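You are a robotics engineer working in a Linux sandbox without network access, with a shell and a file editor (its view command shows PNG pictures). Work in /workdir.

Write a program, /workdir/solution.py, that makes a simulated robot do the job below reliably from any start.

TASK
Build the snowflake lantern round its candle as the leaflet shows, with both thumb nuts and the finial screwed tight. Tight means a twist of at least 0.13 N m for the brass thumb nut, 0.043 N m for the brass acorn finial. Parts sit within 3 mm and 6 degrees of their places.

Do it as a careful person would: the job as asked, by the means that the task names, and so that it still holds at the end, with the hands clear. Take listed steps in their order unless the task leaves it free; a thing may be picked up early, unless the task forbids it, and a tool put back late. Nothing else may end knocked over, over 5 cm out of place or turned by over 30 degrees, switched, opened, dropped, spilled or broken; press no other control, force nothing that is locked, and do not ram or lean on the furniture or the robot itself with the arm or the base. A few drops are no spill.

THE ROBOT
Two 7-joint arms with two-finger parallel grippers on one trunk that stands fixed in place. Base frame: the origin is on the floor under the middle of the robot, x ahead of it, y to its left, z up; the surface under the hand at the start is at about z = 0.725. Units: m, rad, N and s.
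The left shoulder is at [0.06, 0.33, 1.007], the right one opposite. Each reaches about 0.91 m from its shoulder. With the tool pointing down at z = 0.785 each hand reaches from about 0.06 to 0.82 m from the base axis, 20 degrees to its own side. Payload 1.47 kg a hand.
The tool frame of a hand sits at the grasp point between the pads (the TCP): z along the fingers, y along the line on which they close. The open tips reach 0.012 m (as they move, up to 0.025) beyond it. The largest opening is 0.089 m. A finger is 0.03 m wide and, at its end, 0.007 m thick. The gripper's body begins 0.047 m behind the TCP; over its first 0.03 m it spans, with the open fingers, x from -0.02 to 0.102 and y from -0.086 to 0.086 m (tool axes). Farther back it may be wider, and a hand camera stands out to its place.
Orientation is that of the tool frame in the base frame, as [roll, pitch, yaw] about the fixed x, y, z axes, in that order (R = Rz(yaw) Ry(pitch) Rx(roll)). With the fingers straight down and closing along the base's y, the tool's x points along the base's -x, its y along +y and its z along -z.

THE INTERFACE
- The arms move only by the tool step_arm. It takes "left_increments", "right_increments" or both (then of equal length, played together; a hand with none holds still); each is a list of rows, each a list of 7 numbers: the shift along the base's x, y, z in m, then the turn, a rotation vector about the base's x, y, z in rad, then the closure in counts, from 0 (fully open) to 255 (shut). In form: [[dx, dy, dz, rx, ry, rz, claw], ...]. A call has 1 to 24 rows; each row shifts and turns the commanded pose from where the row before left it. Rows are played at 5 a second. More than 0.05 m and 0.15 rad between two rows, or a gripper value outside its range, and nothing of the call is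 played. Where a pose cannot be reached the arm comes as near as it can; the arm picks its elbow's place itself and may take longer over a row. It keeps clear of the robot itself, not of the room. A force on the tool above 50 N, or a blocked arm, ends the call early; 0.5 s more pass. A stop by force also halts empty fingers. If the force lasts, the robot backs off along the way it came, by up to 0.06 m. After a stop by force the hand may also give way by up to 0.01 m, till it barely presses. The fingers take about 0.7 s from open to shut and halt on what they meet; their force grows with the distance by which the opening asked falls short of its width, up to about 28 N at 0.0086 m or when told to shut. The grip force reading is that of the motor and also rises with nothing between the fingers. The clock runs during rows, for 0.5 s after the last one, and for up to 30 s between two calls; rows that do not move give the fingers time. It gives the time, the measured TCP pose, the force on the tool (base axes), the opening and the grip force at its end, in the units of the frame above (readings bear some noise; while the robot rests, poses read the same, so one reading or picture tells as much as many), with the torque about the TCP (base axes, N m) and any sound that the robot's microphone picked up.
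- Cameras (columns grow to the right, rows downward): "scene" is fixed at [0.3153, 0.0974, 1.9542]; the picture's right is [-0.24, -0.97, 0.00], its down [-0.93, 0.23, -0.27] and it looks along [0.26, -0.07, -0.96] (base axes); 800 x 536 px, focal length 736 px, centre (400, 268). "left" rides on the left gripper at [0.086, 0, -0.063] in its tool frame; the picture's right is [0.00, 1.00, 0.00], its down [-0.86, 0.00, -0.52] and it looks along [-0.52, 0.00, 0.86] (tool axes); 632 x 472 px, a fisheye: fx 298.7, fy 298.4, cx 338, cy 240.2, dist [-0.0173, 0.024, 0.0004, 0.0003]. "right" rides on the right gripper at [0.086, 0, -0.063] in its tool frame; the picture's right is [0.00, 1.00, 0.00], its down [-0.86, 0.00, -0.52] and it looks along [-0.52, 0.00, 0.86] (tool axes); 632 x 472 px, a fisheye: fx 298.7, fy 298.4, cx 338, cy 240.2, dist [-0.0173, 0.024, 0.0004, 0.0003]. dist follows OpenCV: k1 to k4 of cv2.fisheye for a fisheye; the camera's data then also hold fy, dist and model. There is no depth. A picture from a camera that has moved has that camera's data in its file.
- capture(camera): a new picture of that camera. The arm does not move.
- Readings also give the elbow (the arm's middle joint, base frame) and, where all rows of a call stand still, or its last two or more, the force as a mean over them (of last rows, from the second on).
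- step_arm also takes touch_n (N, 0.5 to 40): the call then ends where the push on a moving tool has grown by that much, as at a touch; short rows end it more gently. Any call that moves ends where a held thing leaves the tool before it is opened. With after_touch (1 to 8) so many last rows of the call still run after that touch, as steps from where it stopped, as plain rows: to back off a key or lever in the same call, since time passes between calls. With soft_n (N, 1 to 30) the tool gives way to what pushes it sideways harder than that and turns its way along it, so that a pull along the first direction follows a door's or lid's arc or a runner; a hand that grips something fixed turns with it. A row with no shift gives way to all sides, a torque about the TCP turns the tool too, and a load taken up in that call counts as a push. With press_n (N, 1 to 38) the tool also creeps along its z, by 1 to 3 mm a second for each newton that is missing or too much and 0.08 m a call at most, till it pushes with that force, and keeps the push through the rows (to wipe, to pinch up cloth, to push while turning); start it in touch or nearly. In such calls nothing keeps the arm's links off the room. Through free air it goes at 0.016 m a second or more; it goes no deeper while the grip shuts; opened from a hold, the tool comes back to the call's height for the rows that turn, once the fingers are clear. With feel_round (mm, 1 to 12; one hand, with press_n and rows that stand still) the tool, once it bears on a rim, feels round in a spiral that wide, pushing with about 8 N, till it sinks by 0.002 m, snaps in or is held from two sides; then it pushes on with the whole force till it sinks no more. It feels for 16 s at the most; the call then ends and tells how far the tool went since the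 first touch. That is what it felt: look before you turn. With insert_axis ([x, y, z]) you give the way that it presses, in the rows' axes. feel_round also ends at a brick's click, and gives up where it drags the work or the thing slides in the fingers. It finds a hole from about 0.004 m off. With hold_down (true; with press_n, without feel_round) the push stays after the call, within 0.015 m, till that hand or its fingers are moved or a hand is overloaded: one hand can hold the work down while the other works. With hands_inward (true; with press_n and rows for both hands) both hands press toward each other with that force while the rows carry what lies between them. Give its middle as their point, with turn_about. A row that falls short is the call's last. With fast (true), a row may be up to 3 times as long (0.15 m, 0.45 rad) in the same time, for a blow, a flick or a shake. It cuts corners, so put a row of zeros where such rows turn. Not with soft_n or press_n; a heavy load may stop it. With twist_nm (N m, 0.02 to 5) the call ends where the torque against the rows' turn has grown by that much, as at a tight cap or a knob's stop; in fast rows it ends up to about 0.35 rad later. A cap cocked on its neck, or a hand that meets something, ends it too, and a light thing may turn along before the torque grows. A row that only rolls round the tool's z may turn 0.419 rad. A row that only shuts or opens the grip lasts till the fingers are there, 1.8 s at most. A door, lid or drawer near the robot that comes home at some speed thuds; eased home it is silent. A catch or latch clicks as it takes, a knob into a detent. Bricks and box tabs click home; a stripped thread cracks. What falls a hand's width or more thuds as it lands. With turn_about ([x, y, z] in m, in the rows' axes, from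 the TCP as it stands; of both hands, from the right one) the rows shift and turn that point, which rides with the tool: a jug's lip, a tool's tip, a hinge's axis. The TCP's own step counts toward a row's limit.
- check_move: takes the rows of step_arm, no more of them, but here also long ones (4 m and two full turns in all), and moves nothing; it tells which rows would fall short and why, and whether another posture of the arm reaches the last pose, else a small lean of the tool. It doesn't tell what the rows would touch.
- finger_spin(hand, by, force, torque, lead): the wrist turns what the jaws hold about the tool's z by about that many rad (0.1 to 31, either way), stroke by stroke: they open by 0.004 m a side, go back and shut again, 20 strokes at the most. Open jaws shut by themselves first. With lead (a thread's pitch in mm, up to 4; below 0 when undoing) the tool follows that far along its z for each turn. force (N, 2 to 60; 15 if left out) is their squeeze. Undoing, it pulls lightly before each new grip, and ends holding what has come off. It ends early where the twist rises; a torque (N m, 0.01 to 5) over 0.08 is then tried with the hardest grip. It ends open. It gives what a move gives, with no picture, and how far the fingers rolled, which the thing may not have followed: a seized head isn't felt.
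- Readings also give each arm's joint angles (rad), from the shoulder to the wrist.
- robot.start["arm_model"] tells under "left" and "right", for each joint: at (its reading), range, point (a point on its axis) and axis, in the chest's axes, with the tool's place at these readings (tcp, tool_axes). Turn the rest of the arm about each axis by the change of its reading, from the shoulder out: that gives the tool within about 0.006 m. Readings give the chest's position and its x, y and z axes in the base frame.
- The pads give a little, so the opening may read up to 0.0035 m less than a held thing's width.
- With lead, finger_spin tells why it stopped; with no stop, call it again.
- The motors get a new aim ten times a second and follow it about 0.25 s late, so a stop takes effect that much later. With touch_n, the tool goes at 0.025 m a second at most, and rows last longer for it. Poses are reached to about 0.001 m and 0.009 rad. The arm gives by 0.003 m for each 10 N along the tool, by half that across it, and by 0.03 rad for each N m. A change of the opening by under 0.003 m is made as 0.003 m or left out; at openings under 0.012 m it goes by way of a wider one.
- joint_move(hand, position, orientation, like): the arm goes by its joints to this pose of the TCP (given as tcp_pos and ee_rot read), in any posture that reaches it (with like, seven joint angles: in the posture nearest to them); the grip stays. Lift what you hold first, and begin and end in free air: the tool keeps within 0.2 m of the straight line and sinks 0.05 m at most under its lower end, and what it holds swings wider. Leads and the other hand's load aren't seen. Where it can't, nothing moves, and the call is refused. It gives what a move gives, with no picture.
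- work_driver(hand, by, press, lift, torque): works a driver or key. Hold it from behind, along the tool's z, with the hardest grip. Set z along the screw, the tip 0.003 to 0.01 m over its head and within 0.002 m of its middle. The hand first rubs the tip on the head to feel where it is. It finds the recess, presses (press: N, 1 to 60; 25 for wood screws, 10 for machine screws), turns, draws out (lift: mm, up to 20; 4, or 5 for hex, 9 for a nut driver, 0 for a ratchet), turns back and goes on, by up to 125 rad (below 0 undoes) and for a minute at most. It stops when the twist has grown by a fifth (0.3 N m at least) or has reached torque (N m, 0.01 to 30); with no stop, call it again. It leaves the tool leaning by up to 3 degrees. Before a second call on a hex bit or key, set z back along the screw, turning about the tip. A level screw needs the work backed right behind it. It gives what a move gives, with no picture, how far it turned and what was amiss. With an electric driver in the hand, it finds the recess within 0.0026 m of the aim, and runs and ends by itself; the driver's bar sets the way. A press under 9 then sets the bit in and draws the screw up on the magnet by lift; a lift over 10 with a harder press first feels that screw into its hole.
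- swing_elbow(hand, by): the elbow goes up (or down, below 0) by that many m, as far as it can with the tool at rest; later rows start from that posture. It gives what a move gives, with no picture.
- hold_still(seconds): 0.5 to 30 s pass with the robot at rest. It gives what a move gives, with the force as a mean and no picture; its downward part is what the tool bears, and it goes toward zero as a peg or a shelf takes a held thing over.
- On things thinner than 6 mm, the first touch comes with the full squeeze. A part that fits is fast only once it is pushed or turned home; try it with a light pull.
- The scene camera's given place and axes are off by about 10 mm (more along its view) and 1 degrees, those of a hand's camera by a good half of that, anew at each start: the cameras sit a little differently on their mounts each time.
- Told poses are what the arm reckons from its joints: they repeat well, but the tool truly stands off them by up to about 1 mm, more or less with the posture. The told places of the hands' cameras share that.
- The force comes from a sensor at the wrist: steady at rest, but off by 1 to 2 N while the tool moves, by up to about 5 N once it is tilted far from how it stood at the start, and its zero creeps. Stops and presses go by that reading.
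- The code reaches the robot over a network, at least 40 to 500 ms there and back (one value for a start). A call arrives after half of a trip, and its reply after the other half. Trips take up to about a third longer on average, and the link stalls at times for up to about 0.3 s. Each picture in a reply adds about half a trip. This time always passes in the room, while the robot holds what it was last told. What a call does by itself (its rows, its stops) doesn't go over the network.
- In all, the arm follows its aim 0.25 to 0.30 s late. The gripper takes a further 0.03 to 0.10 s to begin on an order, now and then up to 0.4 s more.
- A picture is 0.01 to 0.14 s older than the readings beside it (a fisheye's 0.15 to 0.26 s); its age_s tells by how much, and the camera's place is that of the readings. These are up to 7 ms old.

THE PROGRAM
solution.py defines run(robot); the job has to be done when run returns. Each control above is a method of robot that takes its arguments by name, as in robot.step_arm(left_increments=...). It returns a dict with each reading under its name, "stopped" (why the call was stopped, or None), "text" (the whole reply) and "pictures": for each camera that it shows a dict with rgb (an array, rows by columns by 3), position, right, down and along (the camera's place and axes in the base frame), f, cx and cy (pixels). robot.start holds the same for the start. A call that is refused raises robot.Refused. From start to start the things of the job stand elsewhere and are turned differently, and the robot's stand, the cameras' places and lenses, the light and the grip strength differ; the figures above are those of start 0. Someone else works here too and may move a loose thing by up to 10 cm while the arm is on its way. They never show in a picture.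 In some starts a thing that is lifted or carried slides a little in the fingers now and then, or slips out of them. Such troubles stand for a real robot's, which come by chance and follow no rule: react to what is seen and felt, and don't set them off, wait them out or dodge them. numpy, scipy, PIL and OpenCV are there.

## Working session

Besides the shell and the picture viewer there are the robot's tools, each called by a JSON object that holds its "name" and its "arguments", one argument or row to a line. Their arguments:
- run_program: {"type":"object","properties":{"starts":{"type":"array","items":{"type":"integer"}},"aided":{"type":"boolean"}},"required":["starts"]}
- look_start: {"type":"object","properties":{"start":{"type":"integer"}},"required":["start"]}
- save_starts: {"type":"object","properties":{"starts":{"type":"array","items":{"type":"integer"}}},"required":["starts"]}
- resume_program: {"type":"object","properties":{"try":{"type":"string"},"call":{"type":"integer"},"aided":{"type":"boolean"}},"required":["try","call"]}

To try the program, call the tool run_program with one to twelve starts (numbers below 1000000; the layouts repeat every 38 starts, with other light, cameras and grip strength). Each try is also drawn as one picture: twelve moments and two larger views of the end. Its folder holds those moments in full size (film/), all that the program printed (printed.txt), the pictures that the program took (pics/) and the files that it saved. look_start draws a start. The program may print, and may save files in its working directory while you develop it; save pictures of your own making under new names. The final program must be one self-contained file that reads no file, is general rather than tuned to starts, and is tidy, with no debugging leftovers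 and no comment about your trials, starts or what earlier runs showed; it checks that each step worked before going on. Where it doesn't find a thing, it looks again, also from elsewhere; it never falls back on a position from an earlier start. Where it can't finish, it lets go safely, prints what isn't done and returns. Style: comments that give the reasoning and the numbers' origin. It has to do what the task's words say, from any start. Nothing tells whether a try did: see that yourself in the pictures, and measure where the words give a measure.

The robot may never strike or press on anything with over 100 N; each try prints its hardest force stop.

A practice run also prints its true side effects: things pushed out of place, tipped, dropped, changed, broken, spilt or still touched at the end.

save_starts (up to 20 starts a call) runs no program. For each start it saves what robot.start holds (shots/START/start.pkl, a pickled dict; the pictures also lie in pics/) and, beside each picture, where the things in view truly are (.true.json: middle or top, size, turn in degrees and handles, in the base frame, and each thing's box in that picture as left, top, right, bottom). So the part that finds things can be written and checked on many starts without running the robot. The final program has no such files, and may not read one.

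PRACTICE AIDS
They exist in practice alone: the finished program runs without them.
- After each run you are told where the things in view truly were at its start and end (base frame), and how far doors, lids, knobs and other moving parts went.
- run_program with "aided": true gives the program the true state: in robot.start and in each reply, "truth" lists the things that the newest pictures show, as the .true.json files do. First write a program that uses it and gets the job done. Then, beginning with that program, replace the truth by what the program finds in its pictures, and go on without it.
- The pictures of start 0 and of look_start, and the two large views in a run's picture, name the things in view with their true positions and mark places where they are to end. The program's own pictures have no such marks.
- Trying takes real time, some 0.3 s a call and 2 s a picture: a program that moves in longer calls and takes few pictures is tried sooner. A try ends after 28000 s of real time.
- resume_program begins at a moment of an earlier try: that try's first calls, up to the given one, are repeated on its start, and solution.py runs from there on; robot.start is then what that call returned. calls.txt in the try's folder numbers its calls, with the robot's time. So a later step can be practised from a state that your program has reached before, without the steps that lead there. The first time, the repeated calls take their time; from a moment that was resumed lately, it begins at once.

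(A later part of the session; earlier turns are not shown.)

```bash
cd /workdir && cat src/40_vision.py src/45_find.py
```

```text
# ---------------------------------------------------------------- vision

# The camera on its nominal mount, in the tool frame: it looks 31.1 degrees toward the fingers.
MOUNT = pose((0.086, 0, -0.063), rotation([0, -0.5429, 0]) @ rotation(np.pi / 2 * UP))

# How strongly a white-balanced colour is of a kind, as a share of its brightness, and the share that
# counts as the full colour. The table gives 0 in all of them, in light and in shade.
COLOURS = {
    'red': (lambda r, g, b: r - 2 * g + b, 0.14),
    'green': (lambda r, g, b: g - np.maximum(r, b - 4), 0.06),
    'wood': (lambda r, g, b: np.minimum(r, g) - b, 0.09),
    'brass': (lambda r, g, b: np.minimum(r, g) - b, 0.09),
    'cream': (lambda r, g, b: g - b, 0.033),
    'other': (lambda *rgb: np.maximum(np.ptp(rgb, axis=0) - 8, 90 - np.max(rgb, 0)), 0.05),   # anything but the table
}
HUES = dict(red=0, green=1, wood=2, brass=2, cream=2, glass=3)


def lookup(image, uv):
    """The nearest pixels; points outside the picture get those of its border."""
    u, v = (np.clip(np.round(uv[..., k]), 0, image.shape[1 - k] - 1).astype(int) for k in (0, 1))
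    return image[v, u]


class View:
    """A picture of a hand's camera, with the tool's pose and opening at that moment."""

    def __init__(self, picture, arm):
        self.lens, self.arm = {k: picture[k] for k in ('f', 'fy', 'cx', 'cy', 'dist')}, arm
        self.tool, self.opening = arm.at.copy(), round(arm.opening, 4)
        self.raw = np.asarray(picture['rgb'], np.uint8)
        self.maps = {}

    @property
    def camera(self):
        return self.tool @ self.arm.mount

    @property
    def rgb(self):
        return self.raw * self.arm.balance

    def pixels(self, q):
        """Where points given in the camera's frame fall in the picture (OpenCV's fisheye model)."""
        lens, r = self.lens, np.maximum(np.hypot(q[..., 0], q[..., 1]), 1e-12)
        angle = np.arctan2(r, q[..., 2])
        scale = angle * np.polyval([*lens['dist'][::-1], 1], angle ** 2) / r
        return np.stack([lens['cx'] + lens['f'] * scale * q[..., 0], lens['cy'] + lens['fy'] * scale * q[..., 1]], -1)

    def project(self, points):
        return self.pixels(apply(inv(self.camera), points))

    def silhouette(self, shape, T, within=np.inf):
        """The pixels of those of a shape's solids that come within a distance of the camera."""
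        mask, seen = np.zeros(self.raw.shape[:2], np.uint8), inv(self.camera) @ T
        for points in shape.hulls:
            q = apply(seen, points)
            uv = self.pixels(q[q[:, 2] > 0])
            if len(uv) > 2 and np.linalg.norm(q, axis=1).min() < within:
                cv2.fillConvexPoly(mask, cv2.convexHull(np.round(16 * uv).astype(np.int32)), 1, shift=4)
        return mask

    def clear(self, things=(), target=None, fingers=True):
        """Where the picture can be trusted: within the lens's circle of 330 px, above the gripper's body at its
        foot, and off the fingers and the given things. What lies behind a target and is of another colour
        does no harm."""
        mask = np.ones(self.raw.shape[:2], np.uint8)
        cv2.circle(mask, (int(self.lens['cx']), int(self.lens['cy'])), 330, 0, -1)
        mask[[0, -1]], mask[:, [0, -1]], mask[-46:] = 1, 1, 1
        if fingers:
            mask |= self.silhouette(hand_cover(self.opening), self.tool)
        for thing in things:
            within = np.inf
            if target and thing.kind is LEAFLET:   # it stands behind all else, and has every colour but brass
                within = 0 if target.kind.colour == 'brass' or target.askew else np.inf
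            elif target and HUES[thing.kind.colour] != HUES[target.kind.colour]:
                within = np.linalg.norm(target.middle - self.camera[:3, 3])
            mask |= self.silhouette(thing.kind.shape, thing.T, within)
        return cv2.dilate(mask, np.ones((7, 7), np.uint8)) == 0

    def map(self, kind):
        """The picture as linear light, or as the strength (0 to 1) of a colour."""
        if kind not in self.maps:
            rgb = self.rgb.astype(np.float32)
            if kind == 'light':
                self.maps[kind] = (rgb / 255) ** 2.2
                return self.maps[kind]
            rgb = cv2.GaussianBlur(rgb, (0, 0), .7)
            if kind == 'black':
                value = (110 - rgb.max(2)) / 60
            else:
                share, full = COLOURS[kind]
                value = share(*rgb.transpose(2, 0, 1)) / (rgb.sum(2) + 40) / full
                if kind == 'cream':   # wood and brass are far more yellow
                    value = np.minimum(value, 4 - value)
                if kind == 'brass':   # brass may mirror a lamp: a small patch, brighter than the table round it
                    green, pale = rgb[..., 1], (rgb.min(2) > 90).astype(np.float32)
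                    table = cv2.blur(green * pale, (91, 91)) / (cv2.blur(pale, (91, 91)) + 1e-3) + 1
                    patch = cv2.morphologyEx(green, cv2.MORPH_TOPHAT, np.ones((61, 61), np.uint8))
                    value = np.maximum(value, np.minimum((green / table - 1.13) / .08, (patch - 20) / 10))
                    value = cv2.morphologyEx(value, cv2.MORPH_CLOSE, np.ones((5, 5), np.uint8))
            self.maps[kind] = np.clip(value, 0, 1).astype(np.float32)
        return self.maps[kind]

    def sample(self, kind, uv):
        grid = uv.reshape(len(uv), -1, 2).astype(np.float32)
        values = cv2.remap(self.map(kind), grid, None, cv2.INTER_LINEAR, borderMode=cv2.BORDER_REPLICATE)
        return values.reshape(uv.shape[:-1] + values.shape[2:])

    def edges(self, shape, colour, T, reach, clear):
        """Look for the outline of a shape at T within reach pixels of where it should be.
        Gives the model's points, the pixels found, the normals there, and how many were looked for."""
        seen = inv(self.camera) @ T
        i, out = shape.outline(inv(seen)[:3, 3])
        points = shape.points[i]
        keep = lookup(clear, self.pixels(apply(seen, points)))
        i, out, points = i[keep], out[keep], points[keep]
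        if not len(i):
            return points, np.zeros((0, 2)), np.zeros((0, 2)), 0
        uv = self.pixels(apply(seen, points))
        along = unit(self.pixels(apply(seen, points + 1e-4 * shape.along[i])) - uv)
        normal = along[:, ::-1] * [-1, 1]
        normal *= np.sign((normal * (self.pixels(apply(seen, points + 1e-4 * out)) - uv)).sum(1))[:, None]

        def profile(kind, middle, steps):
            return self.sample(kind, middle[:, None, None] + steps[:, None, None] * normal[:, None, None]
                               + np.arange(-1, 2)[:, None] * along[:, None, None]).mean(2)

        # First the step in colour, the nearer the better ...
        steps = np.arange(-reach - 2.5, reach + 2.6, .5)
        strength = profile(colour, uv, steps)
        drop = strength[:, :-10] - strength[:, 10:]
        best = np.argmax(np.minimum(drop, .7) + strength[:, 3:-7] - strength[:, 7:-3]
                         - .2 * abs(steps[5:-5]) / reach, axis=1)
        found = drop[np.arange(len(i)), best] > .35
        uv = uv + steps[5:-5][best, None] * normal
        # ... then, since blur mixes light linearly, the place where half of each side's light is there.
        steps = np.arange(-2.5, 2.6, .5)
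        for _ in range(2):
            light = profile('light', uv, steps)
            contrast = light[:, 0] - light[:, -1]
            share = ((light - light[:, -1:]) * contrast[:, None]).sum(2) / ((contrast ** 2).sum(1)[:, None] + 1e-9)
            share = np.clip(share, 0, 1)
            uv = uv + (.25 * (share[:, 1:] + share[:, :-1]).sum(1) - 2.5)[:, None] * normal
        return points[found], uv[found], normal[found], len(i)


def settle(residuals, x, spread, scale):
    """Robust least squares. spread is how far each unknown may be off zero, scale the size of an outlier."""
    free = np.flatnonzero(spread)
    for _ in range(4):
        r = residuals(x)
        J = np.array([(residuals(x + 1e-5 * np.eye(len(x))[k]) - r) / 1e-5 for k in free]).T
        # Neighbouring edge points err alike, so each counts as 1 px although it scatters by 0.2 px.
        w = 1 / (1 + (r / scale) ** 2) ** 1.5
        x = x.copy()
        x[free] -= np.linalg.solve(J.T @ (w[:, None] * J) + np.diag(spread[free] ** -2.),
                                   J.T @ (w * r) + x[free] / spread[free] ** 2)
    return x


def fit(shape, colour, views, masks, T, spread, reaches=(10, 6, 3, 2), about=None):
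    """Fit a shape's pose to its outline; spread says how far it may shift and turn in the frame about.
    Gives the pose and the share of the outline that was found."""
    about = T if about is None else about
    x, local = np.zeros(6), inv(about) @ T
    cameras = [inv(view.camera) @ about for view in views]
    for reach in reaches:
        found = [view.edges(shape, colour, about @ nudge(x) @ local, reach, clear) for view, clear in zip(views, masks)]
        if sum(len(f[0]) for f in found) < 8:
            return T, 0.

        def residuals(x):
            moved = nudge(x) @ local
            return np.concatenate([((view.pixels(apply(camera @ moved, points)) - uv) * normal).sum(1)
                                   for view, camera, (points, uv, normal, _) in zip(views, cameras, found)])

        x = settle(residuals, x, np.array(spread, float), max(.6, reach / 2.5))
    return about @ nudge(x) @ local, (abs(residuals(x)) < 1.2).sum() / sum(f[3] for f in found)


def white_balance(views):
    """The gains that make the table grey; it fills most of the pictures' middle."""
    rgb = np.concatenate([view.raw[60:300:4, 150:520:4].reshape(-1, 3) for view in views]).astype(float)
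    pale = rgb[(rgb.min(1) > 70) & (rgb.max(1) < 245) & (rgb.max(1) < 1.35 * rgb.min(1))]
    return np.median(pale.mean(1, keepdims=True) / pale, axis=0) if len(pale) else np.ones(3)


def calibrate(arm, views, frame=None, others=()):
    """Find how the camera sits on its mount (some 5 mm and 5 mrad off) from the outline of the fingers.
    The lantern's frame, seen from several sides, pins the camera's tilt down; its pose is corrected too."""
    spread = np.array([6 * MM] * 3 + [.007] * 3 + [0.02, 0.02, 0, 0, 0, .1]) * np.repeat([1, frame is not None], 6)
    x = np.r_[(inv(MOUNT) @ arm.mount)[:3, 3], rotvec(inv(MOUNT) @ arm.mount), np.zeros(6)]
    for reach in (32, 20, 12, 6, 3, 2) if frame is None else (8, 5, 3, 2, 2):
        found = []
        for view in views:
            points, uv, normal, _ = view.edges(finger_tips(view.opening), 'black', view.tool, reach,
                                               view.clear(fingers=False))
            tip = points[:, 2] > finger_reach(view.opening) - 0.031   # farther back the links join the outline
            found.append((view, False, points[tip], uv[tip], normal[tip]))
            if frame:
                found.append((view, True, *view.edges(frame.kind.shape, 'red', frame.T @ nudge(x[6:]), reach,
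                                                      view.clear(others, frame))[:3]))

        def residuals(x):
            seen = inv(MOUNT @ nudge(x[:6]))
            return np.concatenate([
                ((view.pixels(apply(seen @ inv(view.tool) @ frame.T @ nudge(x[6:]) if on_table else seen, points))
                  - uv) * normal).sum(1) for view, on_table, points, uv, normal in found])

        x = settle(residuals, x, spread, max(.5, reach / 2.5))
        arm.mount = MOUNT @ nudge(x[:6])
    if frame:
        frame.put(frame.T @ nudge(x[6:]))
# ---------------------------------------------------------------- finding things

ON_TABLE = [0.03, 0.03, 0, 0, 0, .4]   # how far a fit may shift and turn a thing that stands on the table


def lying(kind):
    """A round thing on its side, with its middle over the origin and its top toward +x.
    The finial rests on its foot and its wider acorn, which lifts its axis by 4.7 degrees."""
    R = rotation([0, np.pi / 2 - np.radians(4.7) * (kind is FINIAL), 0])
    low = (kind.shape.points @ R.T)[:, 2].min()
    return pose((-kind.height / 2, 0, -low), R)


def spot_of(kind, T):
    """The point of the table under a thing's middle."""
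    return apply(T, kind.height / 2 * UP) * [1, 1, 0] + TABLE * UP


def turned_over(kind, T):
    return T @ pose(kind.height * UP, np.diag([1, -1, -1]))


def around(p, reach=0.15):
    """An area round a point; someone may move a thing by 0.1 m."""
    return p[0] - reach, p[0] + reach, p[1] - reach, p[1] + reach


def sweep(kind, views, masks, area, yaw=0., step=None):
    """Spots of an area (x0, x1, y0, y1) where the pictures agree that the thing's colour fills its core and is
    missing from its halo, the best first. What is printed on the leaflet lies at another spot in each picture."""
    step = step or np.clip(kind.radius / 6, 3 * MM, 6 * MM)
    spots = np.stack(np.meshgrid(np.arange(*area[:2], step), np.arange(*area[2:], step), [TABLE]), -1)[:, :, 0]
    points = apply(upright(0, 0, 0, yaw), np.r_[kind.core, kind.halo])
    core = np.arange(len(points)) < len(kind.core)
    total, weight = 0, .3   # a spot that hardly any picture shows scores low
    for view, clear in zip(views, masks):
        uv = view.project((spots[:, :, None] + points).astype(np.float32))
        seen = lookup(clear, uv)
        if kind is CANDLE:   # where its top is burnt out it has no colour
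            seen[..., core] &= lookup(view.raw[..., 1], uv[:, :, core]) < 250
        colour = lookup(view.map(kind.colour), uv)
        colour[..., ~core] = np.maximum(colour[..., ~core], .7 * lookup(view.map('other'), uv[:, :, ~core]))
        colour *= seen
        inner, outer = (colour[..., k].sum(2) / np.maximum(1, seen[..., k].sum(2)) for k in (core, ~core))
        share = seen[..., core].mean(2) ** 2 * (seen[..., ~core].mean(2) > .3)
        share = share * np.minimum(1, 0.45 / np.linalg.norm(spots - view.camera[:3, 3], axis=2)) ** 3
        total, weight = total + share * (inner - outer), weight + share
    score = ndimage.gaussian_filter(total / weight, .7)
    peak = (score == ndimage.maximum_filter(score, 7)) & (score > .2)
    return sorted(zip(score[peak], spots[peak]), key=lambda found: -found[0])


def likeness(kind, views, masks, T):
    """How much of the silhouette has the thing's colour, less how much of a band round it has."""
    inner, outer = [[0.]], [[0.]]
    for view, clear in zip(views, masks):
        shape, colour = view.silhouette(kind.shape, T), view.map(kind.colour)
        band = cv2.distanceTransform(1 - shape, cv2.DIST_L2, 3)
        inner.append(colour[clear & (band == 0)])
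        outer.append(colour[clear & (band > 1) & (band < 2 + min(12, .2 * len(inner[-1]) ** .5))])
    return np.concatenate(inner).mean() - np.concatenate(outer).mean()


def fit_on_table(kind, views, masks, T, reaches=(10, 6, 3, 2)):
    """Fit a thing that keeps its height and its tilt."""
    free = np.array(ON_TABLE) * [1, 1, 1, 1, 1, kind.turns > 0 or tilt_of(T) > 1]
    return fit(kind.shape, kind.colour, views, masks, T, free, reaches, about=pose(spot_of(kind, T)))


def fit_freely(kind, views, masks, T, reaches=(14, 10, 6, 3, 2), spread=(0.02, .3)):
    return fit(kind.shape, kind.colour, views, masks, T, np.repeat(spread, 3), reaches,
               about=pose(apply(T, kind.height / 2 * UP)))


def judged(kind, views, masks, T, share):
    """(score, pose) of a fit. True things score 0.5 to 0.9, false ones under 0.4."""
    return (share + likeness(kind, views, masks, T)) / 2, T


def best_of(scored):
    return max(scored, key=lambda pair: pair[0], default=(0., None))


def nearest_views(views, masks, spot, count=3):
    near = np.argsort([np.linalg.norm(view.camera[:3, 3] - spot) + 9 * ~lookup(clear, view.project(spot))
                       for view, clear in zip(views, masks)])[:count]
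    return [views[k] for k in near], [masks[k] for k in near]


def hole(view, T, middle):
    """By how much the 6 mm hole at a point of a part's face is darker than what is round it (a logarithm)."""
    uv = view.project(apply(T, middle + np.r_[ring(2, 0), ring(7.5, 0)]))
    light = np.log(view.sample('light', uv)[:, 0] + .01)
    return np.median(light[8:]) - light[:8]


def identify(kind, views, masks, spot, lies):
    """The score and the best pose on the table for a kind of thing near a spot. lies: whether it is expected on its
    side, or None."""
    def fitted(T):
        score, T = judged(kind, *shown, *fit_on_table(kind, *shown, T))
        return score - .12 * (lies not in (None, tilt_of(T) > 1)), T

    def likeliest(yaws, rest):
        return sorted(yaws, key=lambda yaw: -likeness(kind, *shown, upright(*spot, yaw) @ rest))

    def bore(T):
        return np.mean([np.clip(hole(view, T, kind.height * UP * (apply(inv(T), view.camera[:3, 3])[2] > 0)), 0, 1)
                        for view in shown[0]])

    shown = nearest_views(views, masks, spot)
    if kind.turns:
        yaws = likeliest(np.arange(0, 2 * np.pi / kind.turns, np.pi / 12), np.eye(4))
        return best_of(fitted(upright(*spot, yaw)) for yaw in yaws[:2])
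    fits = [fitted(upright(*spot))]
    for _ in range(2):   # the axis is only found at the right spot, and that only by a fit
        axis = likeliest(np.arange(12) * np.pi / 12, lying(kind))[0]
        fits += [fitted(upright(*spot, axis + k * np.pi) @ lying(kind)) for k in range(2 if kind is FINIAL else 1)]
        spot = spot_of(kind, best_of(fits[1:])[1])
    # From 45 degrees above, only its bore tells a standing nut from a lying one.
    return max(fits, key=lambda found: found[0] + (.2 * bore(found[1]) if kind is NUT else 0))


def tumbled(kind, views, masks, area):
    """The best pose for a thing that may lie any way, and its score. Poses are bred from the best of a random lot,
    till one has all its points on the thing's colour in all pictures. What is hidden counts a little."""
    random, middle = np.random.default_rng(0), kind.height / 2 * UP
    points = random.choice(kind.shape.points, 40) - middle
    low, high = np.array([(area[0], area[2], TABLE), (area[1], area[3], TABLE + 0.1)])
    p, R = random.uniform(low, high, (20000, 3)), Rotation.random(20000, random).as_matrix()
    for spread in np.geomspace(1, .08, 12):
        placed = (p[:, None] + points @ R.transpose(0, 2, 1)).astype(np.float32)
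        score = -20 * np.maximum(0, TABLE - placed[..., 2].min(1))
        for view, clear in zip(views, masks):
            colour = cv2.GaussianBlur(np.where(clear, view.map(kind.colour), .15), (0, 0), 8 * spread)
            score += lookup(colour, view.project(placed)).mean(1) / len(views)
        order = np.argsort(-score)
        T = pose(p[order[0]], R[order[0]]) @ pose(-middle)
        parents = np.repeat(order[:150], 20)
        p = p[parents] + random.normal(0, 0.015 * spread, (len(parents), 3))
        R = Rotation.from_rotvec(random.normal(0, .4 * spread, (len(parents), 3))).as_matrix() @ R[parents]
    if kind is RIM and T[2, 2] < 0:   # its two faces are alike
        T = turned_over(kind, T)
    shown = nearest_views(views, masks, apply(T, middle), 4)
    return judged(kind, *shown, *fit_freely(kind, *shown, T))


def find_leaflet(views, masks, area):
    """It faces the robot. Gives its score and its pose."""
    def best(area, degrees, step):
        return best_of((score + .2, upright(*spot, yaw)) for yaw in np.radians(degrees)
                       for score, spot in sweep(LEAFLET, views, masks, area, yaw, step)[:1])

    score, T = best(area, np.arange(-12, 13, 4), 6 * MM)
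    if T is None:
        return score, T
    return best(around(T[:3, 3], 0.02), np.degrees(yaw_of(T)) + np.arange(-3, 4), 2 * MM)


def find(thing, views, others, area):
    """The pose of a thing in an area, or None."""
    kind, masks = thing.kind, [view.clear(others) for view in views]
    if kind is LEAFLET:
        score, T = find_leaflet(views, masks, area)
        return T if score > .45 else None
    # Through its panes the frame's colour is too pale for the sweep, but it is likely to be where it was.
    spots = [thing.T[:3, 3]] * (kind in (FRAME, CAGE) and bool(thing.T[:3, 3].any()))
    spots += [spot for _, spot in sweep(kind, views, masks, area)[:3 if kind.turns else 4]]
    # Things may lie right in front of the leaflet or lean on it; brass is not mistaken for its print.
    unmasked = [view.clear([other for other in others if other.kind is not LEAFLET]) for view in views]
    rival, found = {NUT: FINIAL, FINIAL: NUT}.get(kind), []
    for spot in spots:
        score, T = identify(kind, views, unmasked if rival else masks, spot, None if thing.fell else thing.lies)
        if not rival or identify(rival, views, unmasked, spot, rival is FINIAL)[0] < score + .05:
            found.append((score, T))
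    score, T = best_of(found)
    if thing.fell and kind in (RIM, ROOF):
        askew, P = tumbled(kind, views, unmasked, area)
        if askew > score + .04 and Thing('', kind, P).askew:
            score, T = askew, P
    return T if score > .45 else None


def turn_to_marks(kind, views, masks, T):
    """The frame's studs and the rim's holes lie on the diagonal from (-x, -y) to (x, y): turn T so."""
    marks = []
    for corner in np.array([(1, 1, 0), (-1, 1, 0), (-1, -1, 0), (1, -1, 0)]) * POST_AT:
        seen = [0.]
        for view, clear in zip(views, masks):
            if kind is RIM:   # a hole may be darker or, where the table shows through it, lighter
                uv = view.project(apply(T, corner + ring(7.5, 12)))
                mark = abs(hole(view, T, corner + 12 * MM * UP)).mean()
            else:
                uv = view.project(apply(T, corner + np.r_[ring(1, 156, 4), ring(1, 164, 4)]))
                mark = view.sample('brass', uv).mean()
            seen += [mark] if lookup(clear, uv).all() else []
        marks.append(np.sum(seen) / max(1, len(seen) - .5))
    return T if marks[0] + marks[2] >= marks[1] + marks[3] else T @ upright(0, 0, 0, np.pi / 2)


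def nearest_turn(kind, T, old):
    """Of the poses that look like T, the one that is turned least from the old one."""
    if kind is NUT and T[:3, 2] @ old[:3, 2] < -.5:
        return turned_over(kind, T)
    return max((T @ upright(0, 0, 0, 2 * np.pi * k / kind.turns) for k in range(kind.turns)),
               key=lambda P: np.trace(P[:3, :3] @ old[:3, :3].T), default=T)
```

```bash
cd /workdir && cat src/30_kin.py src/50_arm.py src/60_plan.py
```

```text
# ---------------------------------------------------------------- kinematics

DOWN = np.diag([-1., 1., -1.])   # fingers down, closing along y, the camera on the near (-x) side
MAX_SHIFT, MAX_TURN = 0.04, 0.14   # per row, a little under the interface's limits
LIMB = 0.063      # half the thickness of the forearm and the wrist, with 8 mm to spare
STRETCH = 0.640   # from shoulder to wrist, 9 mm short of the straight arm


def tool(p, yaw=0., lean=(0, 0, 0)):
    """Fingers down, the camera looking along yaw; the whole is then leaned by a level rotation vector."""
    return pose(p, rotation(lean) @ rotation(yaw * UP) @ DOWN)


def lean_toward(direction, angle):
    """The lean that swings the finger tips toward a level direction."""
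    return np.cross(unit(direction * [1, 1, 0]), UP) * angle


def yaw_and_lean(T):
    lean = lean_toward(T[:3, 2], np.arccos(np.clip(-T[2, 2], -1, 1)))
    return yaw_of(rotation(-lean) @ T[:3, :3] @ DOWN), lean


def between(A, B, laps=0, shift=MAX_SHIFT, turn=MAX_TURN):
    """Poses from A (left out) to B; laps adds whole turns of yaw, to go the long way round."""
    (yaw0, lean0), (yaw1, lean1) = yaw_and_lean(A), yaw_and_lean(B)
    spin, way = wrap(yaw1 - yaw0) + 2 * np.pi * laps, B[:3, 3] - A[:3, 3]
    n = int(max(1, np.ceil(np.linalg.norm(way) / shift),
                np.ceil((abs(spin) + np.linalg.norm(lean1 - lean0)) / turn)))
    return [tool(A[:3, 3] + t * way, yaw0 + t * spin, lean0 + t * (lean1 - lean0)) for t in np.arange(1, n + 1) / n]


class Kinematics:
    def __init__(self, model, chest):
        self.at, self.range = np.array(model['at']), np.array(model['range'])
        self.points, self.axes = np.array(model['point']) + chest, unit(np.array(model['axis']))
        u, _, vt = np.linalg.svd(np.array(model['tool_axes']).T)
        self.tcp = pose(np.array(model['tcp']) + chest, u @ vt)
        self.shoulder, self.roll = self.points[0], self.axes[6] @ self.tcp[:3, 2]   # the last joint's sense about z
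        self.skew = np.cross(np.eye(3)[None], self.axes[:, None])

    def forward(self, q):
        """The tool's pose and the joints' points and axes."""
        d = (q - self.at)[:, None, None]
        turns = np.eye(3) + np.sin(d) * self.skew + (1 - np.cos(d)) * self.skew @ self.skew
        R, p, points, axes = np.eye(3), np.zeros(3), np.empty((7, 3)), np.empty((7, 3))
        for i in range(7):
            points[i], axes[i] = R @ self.points[i] + p, R @ self.axes[i]
            R = R @ turns[i]
            p = points[i] - R @ self.points[i]
        return pose(p, R) @ self.tcp, points, axes

    def solve(self, T, q, steps=8, raise_elbow=False):
        """The joints nearest to q that reach T, limits aside; None if there are none."""
        q = np.array(q, float)
        for _ in range(steps):
            now, points, axes = self.forward(q)
            error = np.r_[T[:3, 3] - now[:3, 3], .3 * rotvec(T[:3, :3] @ now[:3, :3].T)]
            if np.linalg.norm(error) < .3 * MM:
                return q
            J = np.c_[np.cross(axes, now[:3, 3] - points), .3 * axes].T
            if raise_elbow:   # with the third joint at zero the elbow stands straight up
                J[:, 2] = 0
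            step = J.T @ np.linalg.solve(J @ J.T + 1e-5 * np.eye(6), error)
            q += step / max(1, abs(step).max() / .4)
        return None

    def slack(self, q):
        """How far the joints are from their ends, in rad. Past 2.75 the elbow folds the hand into the arm."""
        return min((q - self.range[:, 0]).min(), (self.range[:, 1] - q).min(), 2.75 - q[3])

    def stretch(self, q):
        points = self.forward(q)[1]
        return np.linalg.norm(points[5] - points[1])

    def posture(self, T):
        """The elbow-up joints that reach T, or None."""
        side, out = np.sign(self.axes[0, 2]), T[:3, 3] - 0.247 * T[:3, 2] - self.shoulder
        if np.linalg.norm(out) > 0.74:   # upper arm, forearm and wrist offset add up to 0.725 m
            return None
        azimuth = np.arctan2(out[1], out[0])
        seed = [side * azimuth, .5, 0, 1.6, 0, 1.1, -side * (np.pi + yaw_and_lean(T)[0] - azimuth)]
        q = self.solve(T, seed, 20, raise_elbow=True)
        return None if q is None else np.r_[q[:6], wrap(q[6])]

    def follow(self, q, poses):
        """The joints along a path, or None; like the robot, it takes the least joint motion."""
        trail, least = [], min(.03, self.slack(q) - .05)   # a path may begin with a joint at its end
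        for T in poses:
            q = self.solve(T, q)
            if q is None or self.slack(q) < least:
                return None
            trail.append(q)
        return trail

    def limbs(self, q):
        """The middles of balls of LIMB radius that cover the forearm, the yoke that holds the wrist from the outer
        side, and the wrist (measured in the scene camera's pictures)."""
        T, points, axes = self.forward(q)
        back = axes[4] * np.sign(axes[4] @ (points[3] - points[5]))
        outward = unit(np.cross(T[:3, 3] - points[5], T[:3, 2])) * np.sign(self.shoulder[1])
        forearm = np.array([(300, 0), (240, 0), (180, 0), (125, 35), (65, 60), (0, 60), (0, 0)]) * MM
        return np.r_[points[5] + forearm @ [back, outward], [apply(T, -0.245 * UP)]]


# ---------------------------------------------------------------- one arm

class Setback(Exception):
    """Something did not go as planned; the step may be tried again."""


class Failure(Exception):
    """Something went wrong that another try won't mend."""


def claw_for(opening):
    """The closure that gives an opening, from readings of the empty gripper."""
    return float(np.interp(opening / MM, [0, 8.1, 18.7, 25.5, 32.8, 36.9, 54.1, 88.9],
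                           [255, 230, 200, 180, 160, 150, 100, 0]))


class Arm:
    def __init__(self, robot, side):
        self.robot, self.side = robot, side
        self.kin = Kinematics(robot.start['arm_model'][side], np.array(robot.start['chest position']))
        self.mount, self.balance = MOUNT, np.ones(3)
        self.held, self.grasp = None, None   # the thing in the fingers and its pose in the tool's frame
        self.read(robot.start)
        self.claw = claw_for(self.opening)

    def read(self, reply):
        position, angles, self.joints, self.force, self.torque = (
            np.array(reply[f'{self.side}_{key}'])
            for key in ('tcp_pos', 'ee_rot', 'joint angles', 'ft_force', 'wrist_torque'))
        self.at = pose(position, Rotation.from_euler('xyz', angles).as_matrix())
        self.opening, self.stopped = reply[f'{self.side}_opening'], reply['stopped']
        if self.held:
            self.held.put(self.at @ self.grasp)

    def rows(self, poses):
        return [[*map(float, b[:3, 3] - a[:3, 3]), *map(float, rotvec(b[:3, :3] @ a[:3, :3].T)), self.claw]
                for a, b in zip([self.at] + poses, poses)]

    def step(self, rows, **options):
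        self.read(self.robot.step_arm(**{self.side + '_increments': rows}, **options))
        # The pads give by up to 3.5 mm; a pane is thinner than that, but reads its own width.
        if self.held and self.opening < max(self.held.kind.width - 8 * MM, 1.5 * MM):
            thing, self.held = self.held, None
            thing.lost = thing.fell = True
            raise Setback(f'the {thing.name} slipped out of the fingers')

    def rest(self, rows=3, **options):
        self.step([[0.] * 6 + [self.claw]] * rows, **options)

    def play(self, poses, **options):
        """Go through the poses. True if the arm got there, False if a stop that was asked for ended it."""
        rows, ends = self.rows(poses + poses[-1:]), poses + poses[-1:]   # the last row lets the arm settle
        for first in range(0, len(rows), 24):
            self.step(rows[first:first + 24], **options)
            if self.stopped:
                if options:
                    return False
                raise Setback(f'the {self.side} arm was stopped: {self.stopped}')
            miss = inv(self.at) @ ends[min(first + 24, len(rows)) - 1]
            if np.linalg.norm(miss[:3, 3]) > 8 * MM or np.linalg.norm(rotvec(miss)) > .06:
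                raise Setback(f'the {self.side} arm fell short of its path')
        return True

    def move(self, T, step=MAX_SHIFT, **options):
        path = between(self.at, T, shift=step)
        if self.kin.follow(self.unwound(), path[::-4][::-1]) is None:
            raise Setback(f'a move is out of the reach of the {self.side} arm')
        return self.play(path, **options)

    def shift(self, d, step=MAX_SHIFT, **options):
        return self.move(shifted(self.at, d), step, **options)

    def lower(self, depth, step=1 * MM, force=3):
        """Go down till something is touched; True if it was. Less than 3 N is lost in the sensor's noise."""
        return not self.shift(-depth * UP, step, touch_n=force)

    def settle(self, T, point=(0, 0, 0)):
        """Go to T and take out what the arm misses it by, judged at a point of the tool's frame."""
        self.move(T, 10 * MM)
        for _ in range(4):
            error = apply(T, point) - apply(self.at, point)
            if np.linalg.norm(error[:2]) < .35 * MM:
                return
            self.shift(error * [1, 1, 0])

    def unwound(self):
        """The joints, or where the shoulder's first and third have wound themselves up against each other (as they
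        do when the upper arm passes the vertical) those of the plain posture."""
        q = self.kin.posture(self.at) if abs(self.joints[2]) > 1.2 else None
        if q is None:
            return self.joints
        return np.r_[q[:6], np.clip(self.joints[6] + wrap(q[6] - self.joints[6]), -2.95, 2.95)]

    def jump(self, T, joints):
        self.read(self.robot.joint_move(hand=self.side, position=T[:3, 3].tolist(), like=joints.tolist(),
                                        orientation=Rotation.from_matrix(T[:3, :3]).as_euler('xyz').tolist()))

    def raise_elbow(self, tolerance=0.05):
        """From move to move the elbow wanders to one side; the plans count on it standing up."""
        posture = self.kin.posture(self.at)
        if posture is not None:
            sunk = self.kin.forward(posture)[1][3] - self.kin.forward(self.joints)[1][3]
            if np.linalg.norm(sunk) > tolerance:
                self.read(self.robot.swing_elbow(hand=self.side, by=max(0.02, 2 * float(sunk[2]))))

    def open(self, opening):
        claw, self.held = claw_for(min(opening, 0.089)), None
        if abs(claw - self.claw) > 1:
            self.claw = claw
            self.rest(2)

    def close(self):
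        self.claw = 255.
        self.rest(1)
        self.rest(2)

    @property
    def load(self):
        """Points all over the held thing, in the tool's frame."""
        return apply(self.grasp, self.held.kind.skin) if self.held else np.zeros((0, 3))

    def hold(self, thing, T):
        self.held, self.grasp = thing, inv(self.at) @ T
        thing.put(T)

    def spin(self, **options):
        """Screw on what lies between the fingers. Gives how far they rolled, and whether the twist was reached."""
        reply = self.robot.finger_spin(hand=self.side, **options)
        self.read(reply)
        self.claw = claw_for(self.opening)
        if abs(self.joints[6]) > 2.6:   # the open fingers turn back from the last joint's end
            self.play(between(self.at, self.at @ upright(0, 0, 0, -.6 * np.sign(self.joints[6] * self.kin.roll))))
        return reply['fingers rolled'], 'torque asked' in str(reply['stopped'])

    def look(self):
        return View(self.robot.capture(camera=self.side)['pictures'][self.side], self)

    def reaches(self, poses):
        """The robot's own verdict on a path, which knows how the arms and the trunk keep apart."""
        every = int(np.ceil(len(poses) / 24))
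        verdict = self.robot.check_move(**{self.side + '_increments': self.rows(poses[::-every][::-1])})
        return not any('fall short' in key for key in verdict)
# ---------------------------------------------------------------- keeping clear

class Room:
    """The things on the table, and how to get about between them."""

    def __init__(self, robot):
        self.arms = Arm(robot, 'left'), Arm(robot, 'right')
        self.things = []

    def others(self, *but):
        return [thing for thing in self.things if thing not in but and not (thing.base or thing).lost]

    def gap(self, points, but=(), most=0.06):
        """From each point to the nearest thing."""
        gap = np.full(len(points), most)
        for thing in self.others(*but):
            near = np.linalg.norm(points - thing.middle, axis=1) < np.hypot(thing.kind.radius, thing.kind.height / 2) + most
            if near.any():
                gap[near] = np.minimum(gap[near], thing.distance(points[near]))
        return gap

    def clearance(self, arm, poses, joints, opening, but=(), load=np.zeros((0, 3))):
        """At each pose, how far the hand, its load (points in the tool's frame) and the arm are from any thing.
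        It is 0 where the hand is too near the table."""
        hand = hand_skin(round(opening, 3))
        points = np.array([apply(T, np.r_[hand, load]) for T in poses])
        gap = self.gap(points.reshape(-1, 3), but).reshape(len(poses), -1).min(1)
        gap[(points[:, :len(hand), 2] < TABLE + np.where(hand[:, 2] > 0, 0, 10) * MM).any(1)] = 0
        return np.minimum(gap, self.elbow_room(arm, joints))

    def elbow_room(self, arm, joints):
        """In each posture, how far the forearm and the wrist are from the table or any thing."""
        limbs = np.concatenate([arm.kin.limbs(q) for q in joints])
        return np.minimum(self.gap(limbs, most=2 * LIMB), limbs[:, 2] - TABLE).reshape(len(joints), -1).min(1) - LIMB

    def mind_arm(self, arm, T):
        """Before a short way down to T: the arm may stand otherwise than planned, and come too near something."""
        def cramped(room):
            q = arm.kin.solve(T, arm.joints)
            return q is not None and self.elbow_room(arm, [q])[0] < room

        if cramped(0.02):
            arm.raise_elbow(0.01)
        if cramped(0):
            raise Setback(f'the {arm.side} forearm has no room')

    def room_for(self, arm, poses, joints):
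        """The clearance of the hand as it is now."""
        return self.clearance(arm, poses, joints, arm.opening, [arm.held], arm.load)

    def effort(self, arm, T, rise, opening, but, reserve=0., room=4 * MM):
        """How awkward it is to work at T and to come and go by the way rise: little room, a stretched arm, a
        joint near its end or a forearm turned over. Infinite where it can't be done."""
        poses, joints = [shifted(T, t * rise) for t in (1, 0, .5)], []
        for P in poses:
            joints.append(arm.kin.posture(P))
            q = joints[-1]
            if q is None or arm.kin.slack(q) < .2 or arm.kin.stretch(q) > STRETCH - reserve or abs(q[4]) > 2.2:
                return np.inf
        gap = self.clearance(arm, poses, joints, opening, but).min()
        if gap < room:
            return np.inf
        return (max(0, 1 - gap / 0.025) + max(0, max(map(arm.kin.stretch, joints)) - 0.62) / 0.04
                + max(0, 1 - min(map(arm.kin.slack, joints))) / 3 + max(0, abs(joints[1][4]) - 1.2))

    def raised(self, arm, T, height):
        """T at a height, drawn toward the shoulder as far as the arm's length asks."""
        T = shifted(T, max(0, height - T[2, 3]) * UP)
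        inward = unit((arm.kin.shoulder - T[:3, 3]) * [1, 1, 0])
        for _ in range(30):
            q = arm.kin.posture(T)
            if q is not None and arm.kin.stretch(q) <= STRETCH:
                break
            T = shifted(T, 0.01 * inward)
        return T

    def routes(self, arm, goal):
        """Paths to a pose, with their joints: straight where it is near, else over the top of everything."""
        hangs = (arm.at[2, 3] - apply(arm.at, arm.load)[:, 2]).max(initial=0.03)
        tops = [apply(t.T, t.kind.skin)[:, 2].max() for t in self.others(arm.held) if t.kind is not LEAFLET]
        safe = max([TABLE + STUD_TOP] + tops) + 0.035 + hangs
        near = np.linalg.norm((goal[:3, 3] - arm.at[:3, 3])[:2]) < 0.12 or min(goal[2, 3], arm.at[2, 3]) > safe
        turn = np.sign(wrap(yaw_and_lean(goal)[0] - yaw_and_lean(arm.at)[0])) or 1
        # High up the arm seldom has the length or the room for a leaned hand, so it leans on the way down.
        plumb = [tool(T[:3, 3], yaw_and_lean(T)[0]) for T in (arm.at, goal)]
        a, b = (self.raised(arm, T, safe) for T in plumb)
        stops = [[]] * int(near) + [[a, b], [self.raised(arm, T, safe + 0.06) for T in plumb]]
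        # Where the leaflet is in the way of a turning hand, the turn is made nearer to the robot.
        inward = 0.12 * unit((arm.kin.shoulder - (arm.at[:3, 3] + goal[:3, 3]) / 2) * [1, 1, 0])
        stops.append([a, shifted(a, inward), shifted(b, inward), b])
        # A stretched arm can't rise straight up; behind the lantern it may have to swerve as it does.
        for aside in np.outer((.35, -.35, .7, -.7), np.cross(UP, inward)):
            stops.append([self.raised(arm, shifted(T, aside), safe) for T in plumb])
        if max(tilt_of(arm.at), tilt_of(goal)) > .1:   # between tall things it has to keep its lean
            up, down = (self.raised(arm, T, safe) for T in (arm.at, goal))
            leave, come = (T @ pose(-0.06 * UP) for T in (arm.at, goal))
            stops += [[leave, a, b, come], [up, down], [up, a, b, down], [up, b], [a, down]]
        for via in stops:
            via = [arm.at, *via, goal]
            for laps in (0, -turn, turn):   # the last joint may have to go the long way round
                legs = [(start, end, laps * (k == len(via) // 2 - 1)) for k, (start, end) in enumerate(zip(via, via[1:]))]
                path = [T for leg in legs if leg[2] or abs(leg[0] - leg[1]).max() > 1e-4 for T in between(*leg)] or [goal]
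                joints = arm.kin.follow(arm.unwound(), path)
                if joints is not None and arm.kin.slack(joints[-1]) > .1:
                    yield path, joints
                    break

    def jump(self, arm, joints):
        """Go by the joints, if there is room for the hand to swing out as it does then. True if it went."""
        trail = np.linspace(arm.joints, joints, 20)
        poses = [arm.kin.forward(q)[0] for q in trail]
        gaps = self.room_for(arm, poses, trail)
        if (gaps >= np.minimum(0.035, gaps[0] + 3 * MM * np.arange(20))).all() and gaps[0] > 0.01:
            with suppress(arm.robot.Refused):
                arm.jump(poses[-1] if np.linalg.norm(poses[-1] - arm.at) > .02 else arm.at, joints)
                return True
        return False

    def travel(self, arm, goal, again=True):
        """Go to a pose in free air."""
        if arm.unwound() is not arm.joints:   # only a move by joints unwinds the shoulder
            self.jump(arm, arm.unwound())
        arm.raise_elbow()
        routes = []
        for path, joints in self.routes(arm, goal):
            # Only near its ends need a path come close to anything.
            ends = np.min([[np.linalg.norm(T[:3, 3] - E[:3, 3]) for T in path] for E in (arm.at, goal)], 0)
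            share = (self.room_for(arm, path, joints) / np.minimum(0.03, 0.004 + ends / 4)).min()
            plain = abs(joints[-1][4]) < 2.3 and abs(joints[-1][2]) < 1.2
            if share >= 1 and plain and arm.reaches(path):
                return arm.play(path)
            routes.append((min(share, 1), plain, path))
        for share, plain, path in sorted(routes, key=lambda route: -route[0]):
            if share > (.3 if again else .1) and not (share == 1 and plain) and arm.reaches(path):
                if not (arm.play(path) if share > .3 else arm.play(path, touch_n=6)):   # a narrow way is felt along
                    raise Setback(f'the {arm.side} hand touched something on its way')
                return True
        if not again:
            raise Setback(f'no free way for the {arm.side} arm')
        # The arm may have got into a posture that no straight way leads out of.
        for T in (arm.at, goal):
            q = arm.kin.posture(self.raised(arm, tool(T[:3, 3], yaw_and_lean(T)[0]), TABLE + 0.3))
            if q is not None and arm.kin.slack(q) > .1 and self.jump(arm, q):
                break
        return self.travel(arm, goal, again=False)

    def back_away(self, arm):
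        """Draw the hand straight back, or its load straight up, till it is clear of everything."""
        for _ in range(9):
            if arm.at[2, 3] > TABLE + 0.08 and self.room_for(arm, [arm.at], [arm.joints])[0] > 0.012:
                return
            with suppress(Setback):   # at the arm's full length there may be no further way back
                arm.shift(0.02 * (UP if arm.held else -arm.at[:3, 2]), 10 * MM)

    def facing(self, arm, p, turn):
        """Fingers down at p, the camera looking outward and then turned right by so much. The last joint has its
        ends just where that turn is nil."""
        out = np.asarray(p) - arm.kin.shoulder
        return tool(p, np.arctan2(out[1], out[0]) - turn)

    def park(self, arm):
        """To the arm's own side, out of the other one's way."""
        home = self.facing(arm, (0.36, 0.55 * np.sign(arm.kin.shoulder[1]), 1.06), np.pi / 2)
        if np.linalg.norm(arm.at[:3, 3] - home[:3, 3]) > 0.01:
            self.travel(arm, home)

    def use(self, arm):
        """One arm works at a time."""
        self.park(self.arms[arm is self.arms[0]])
```

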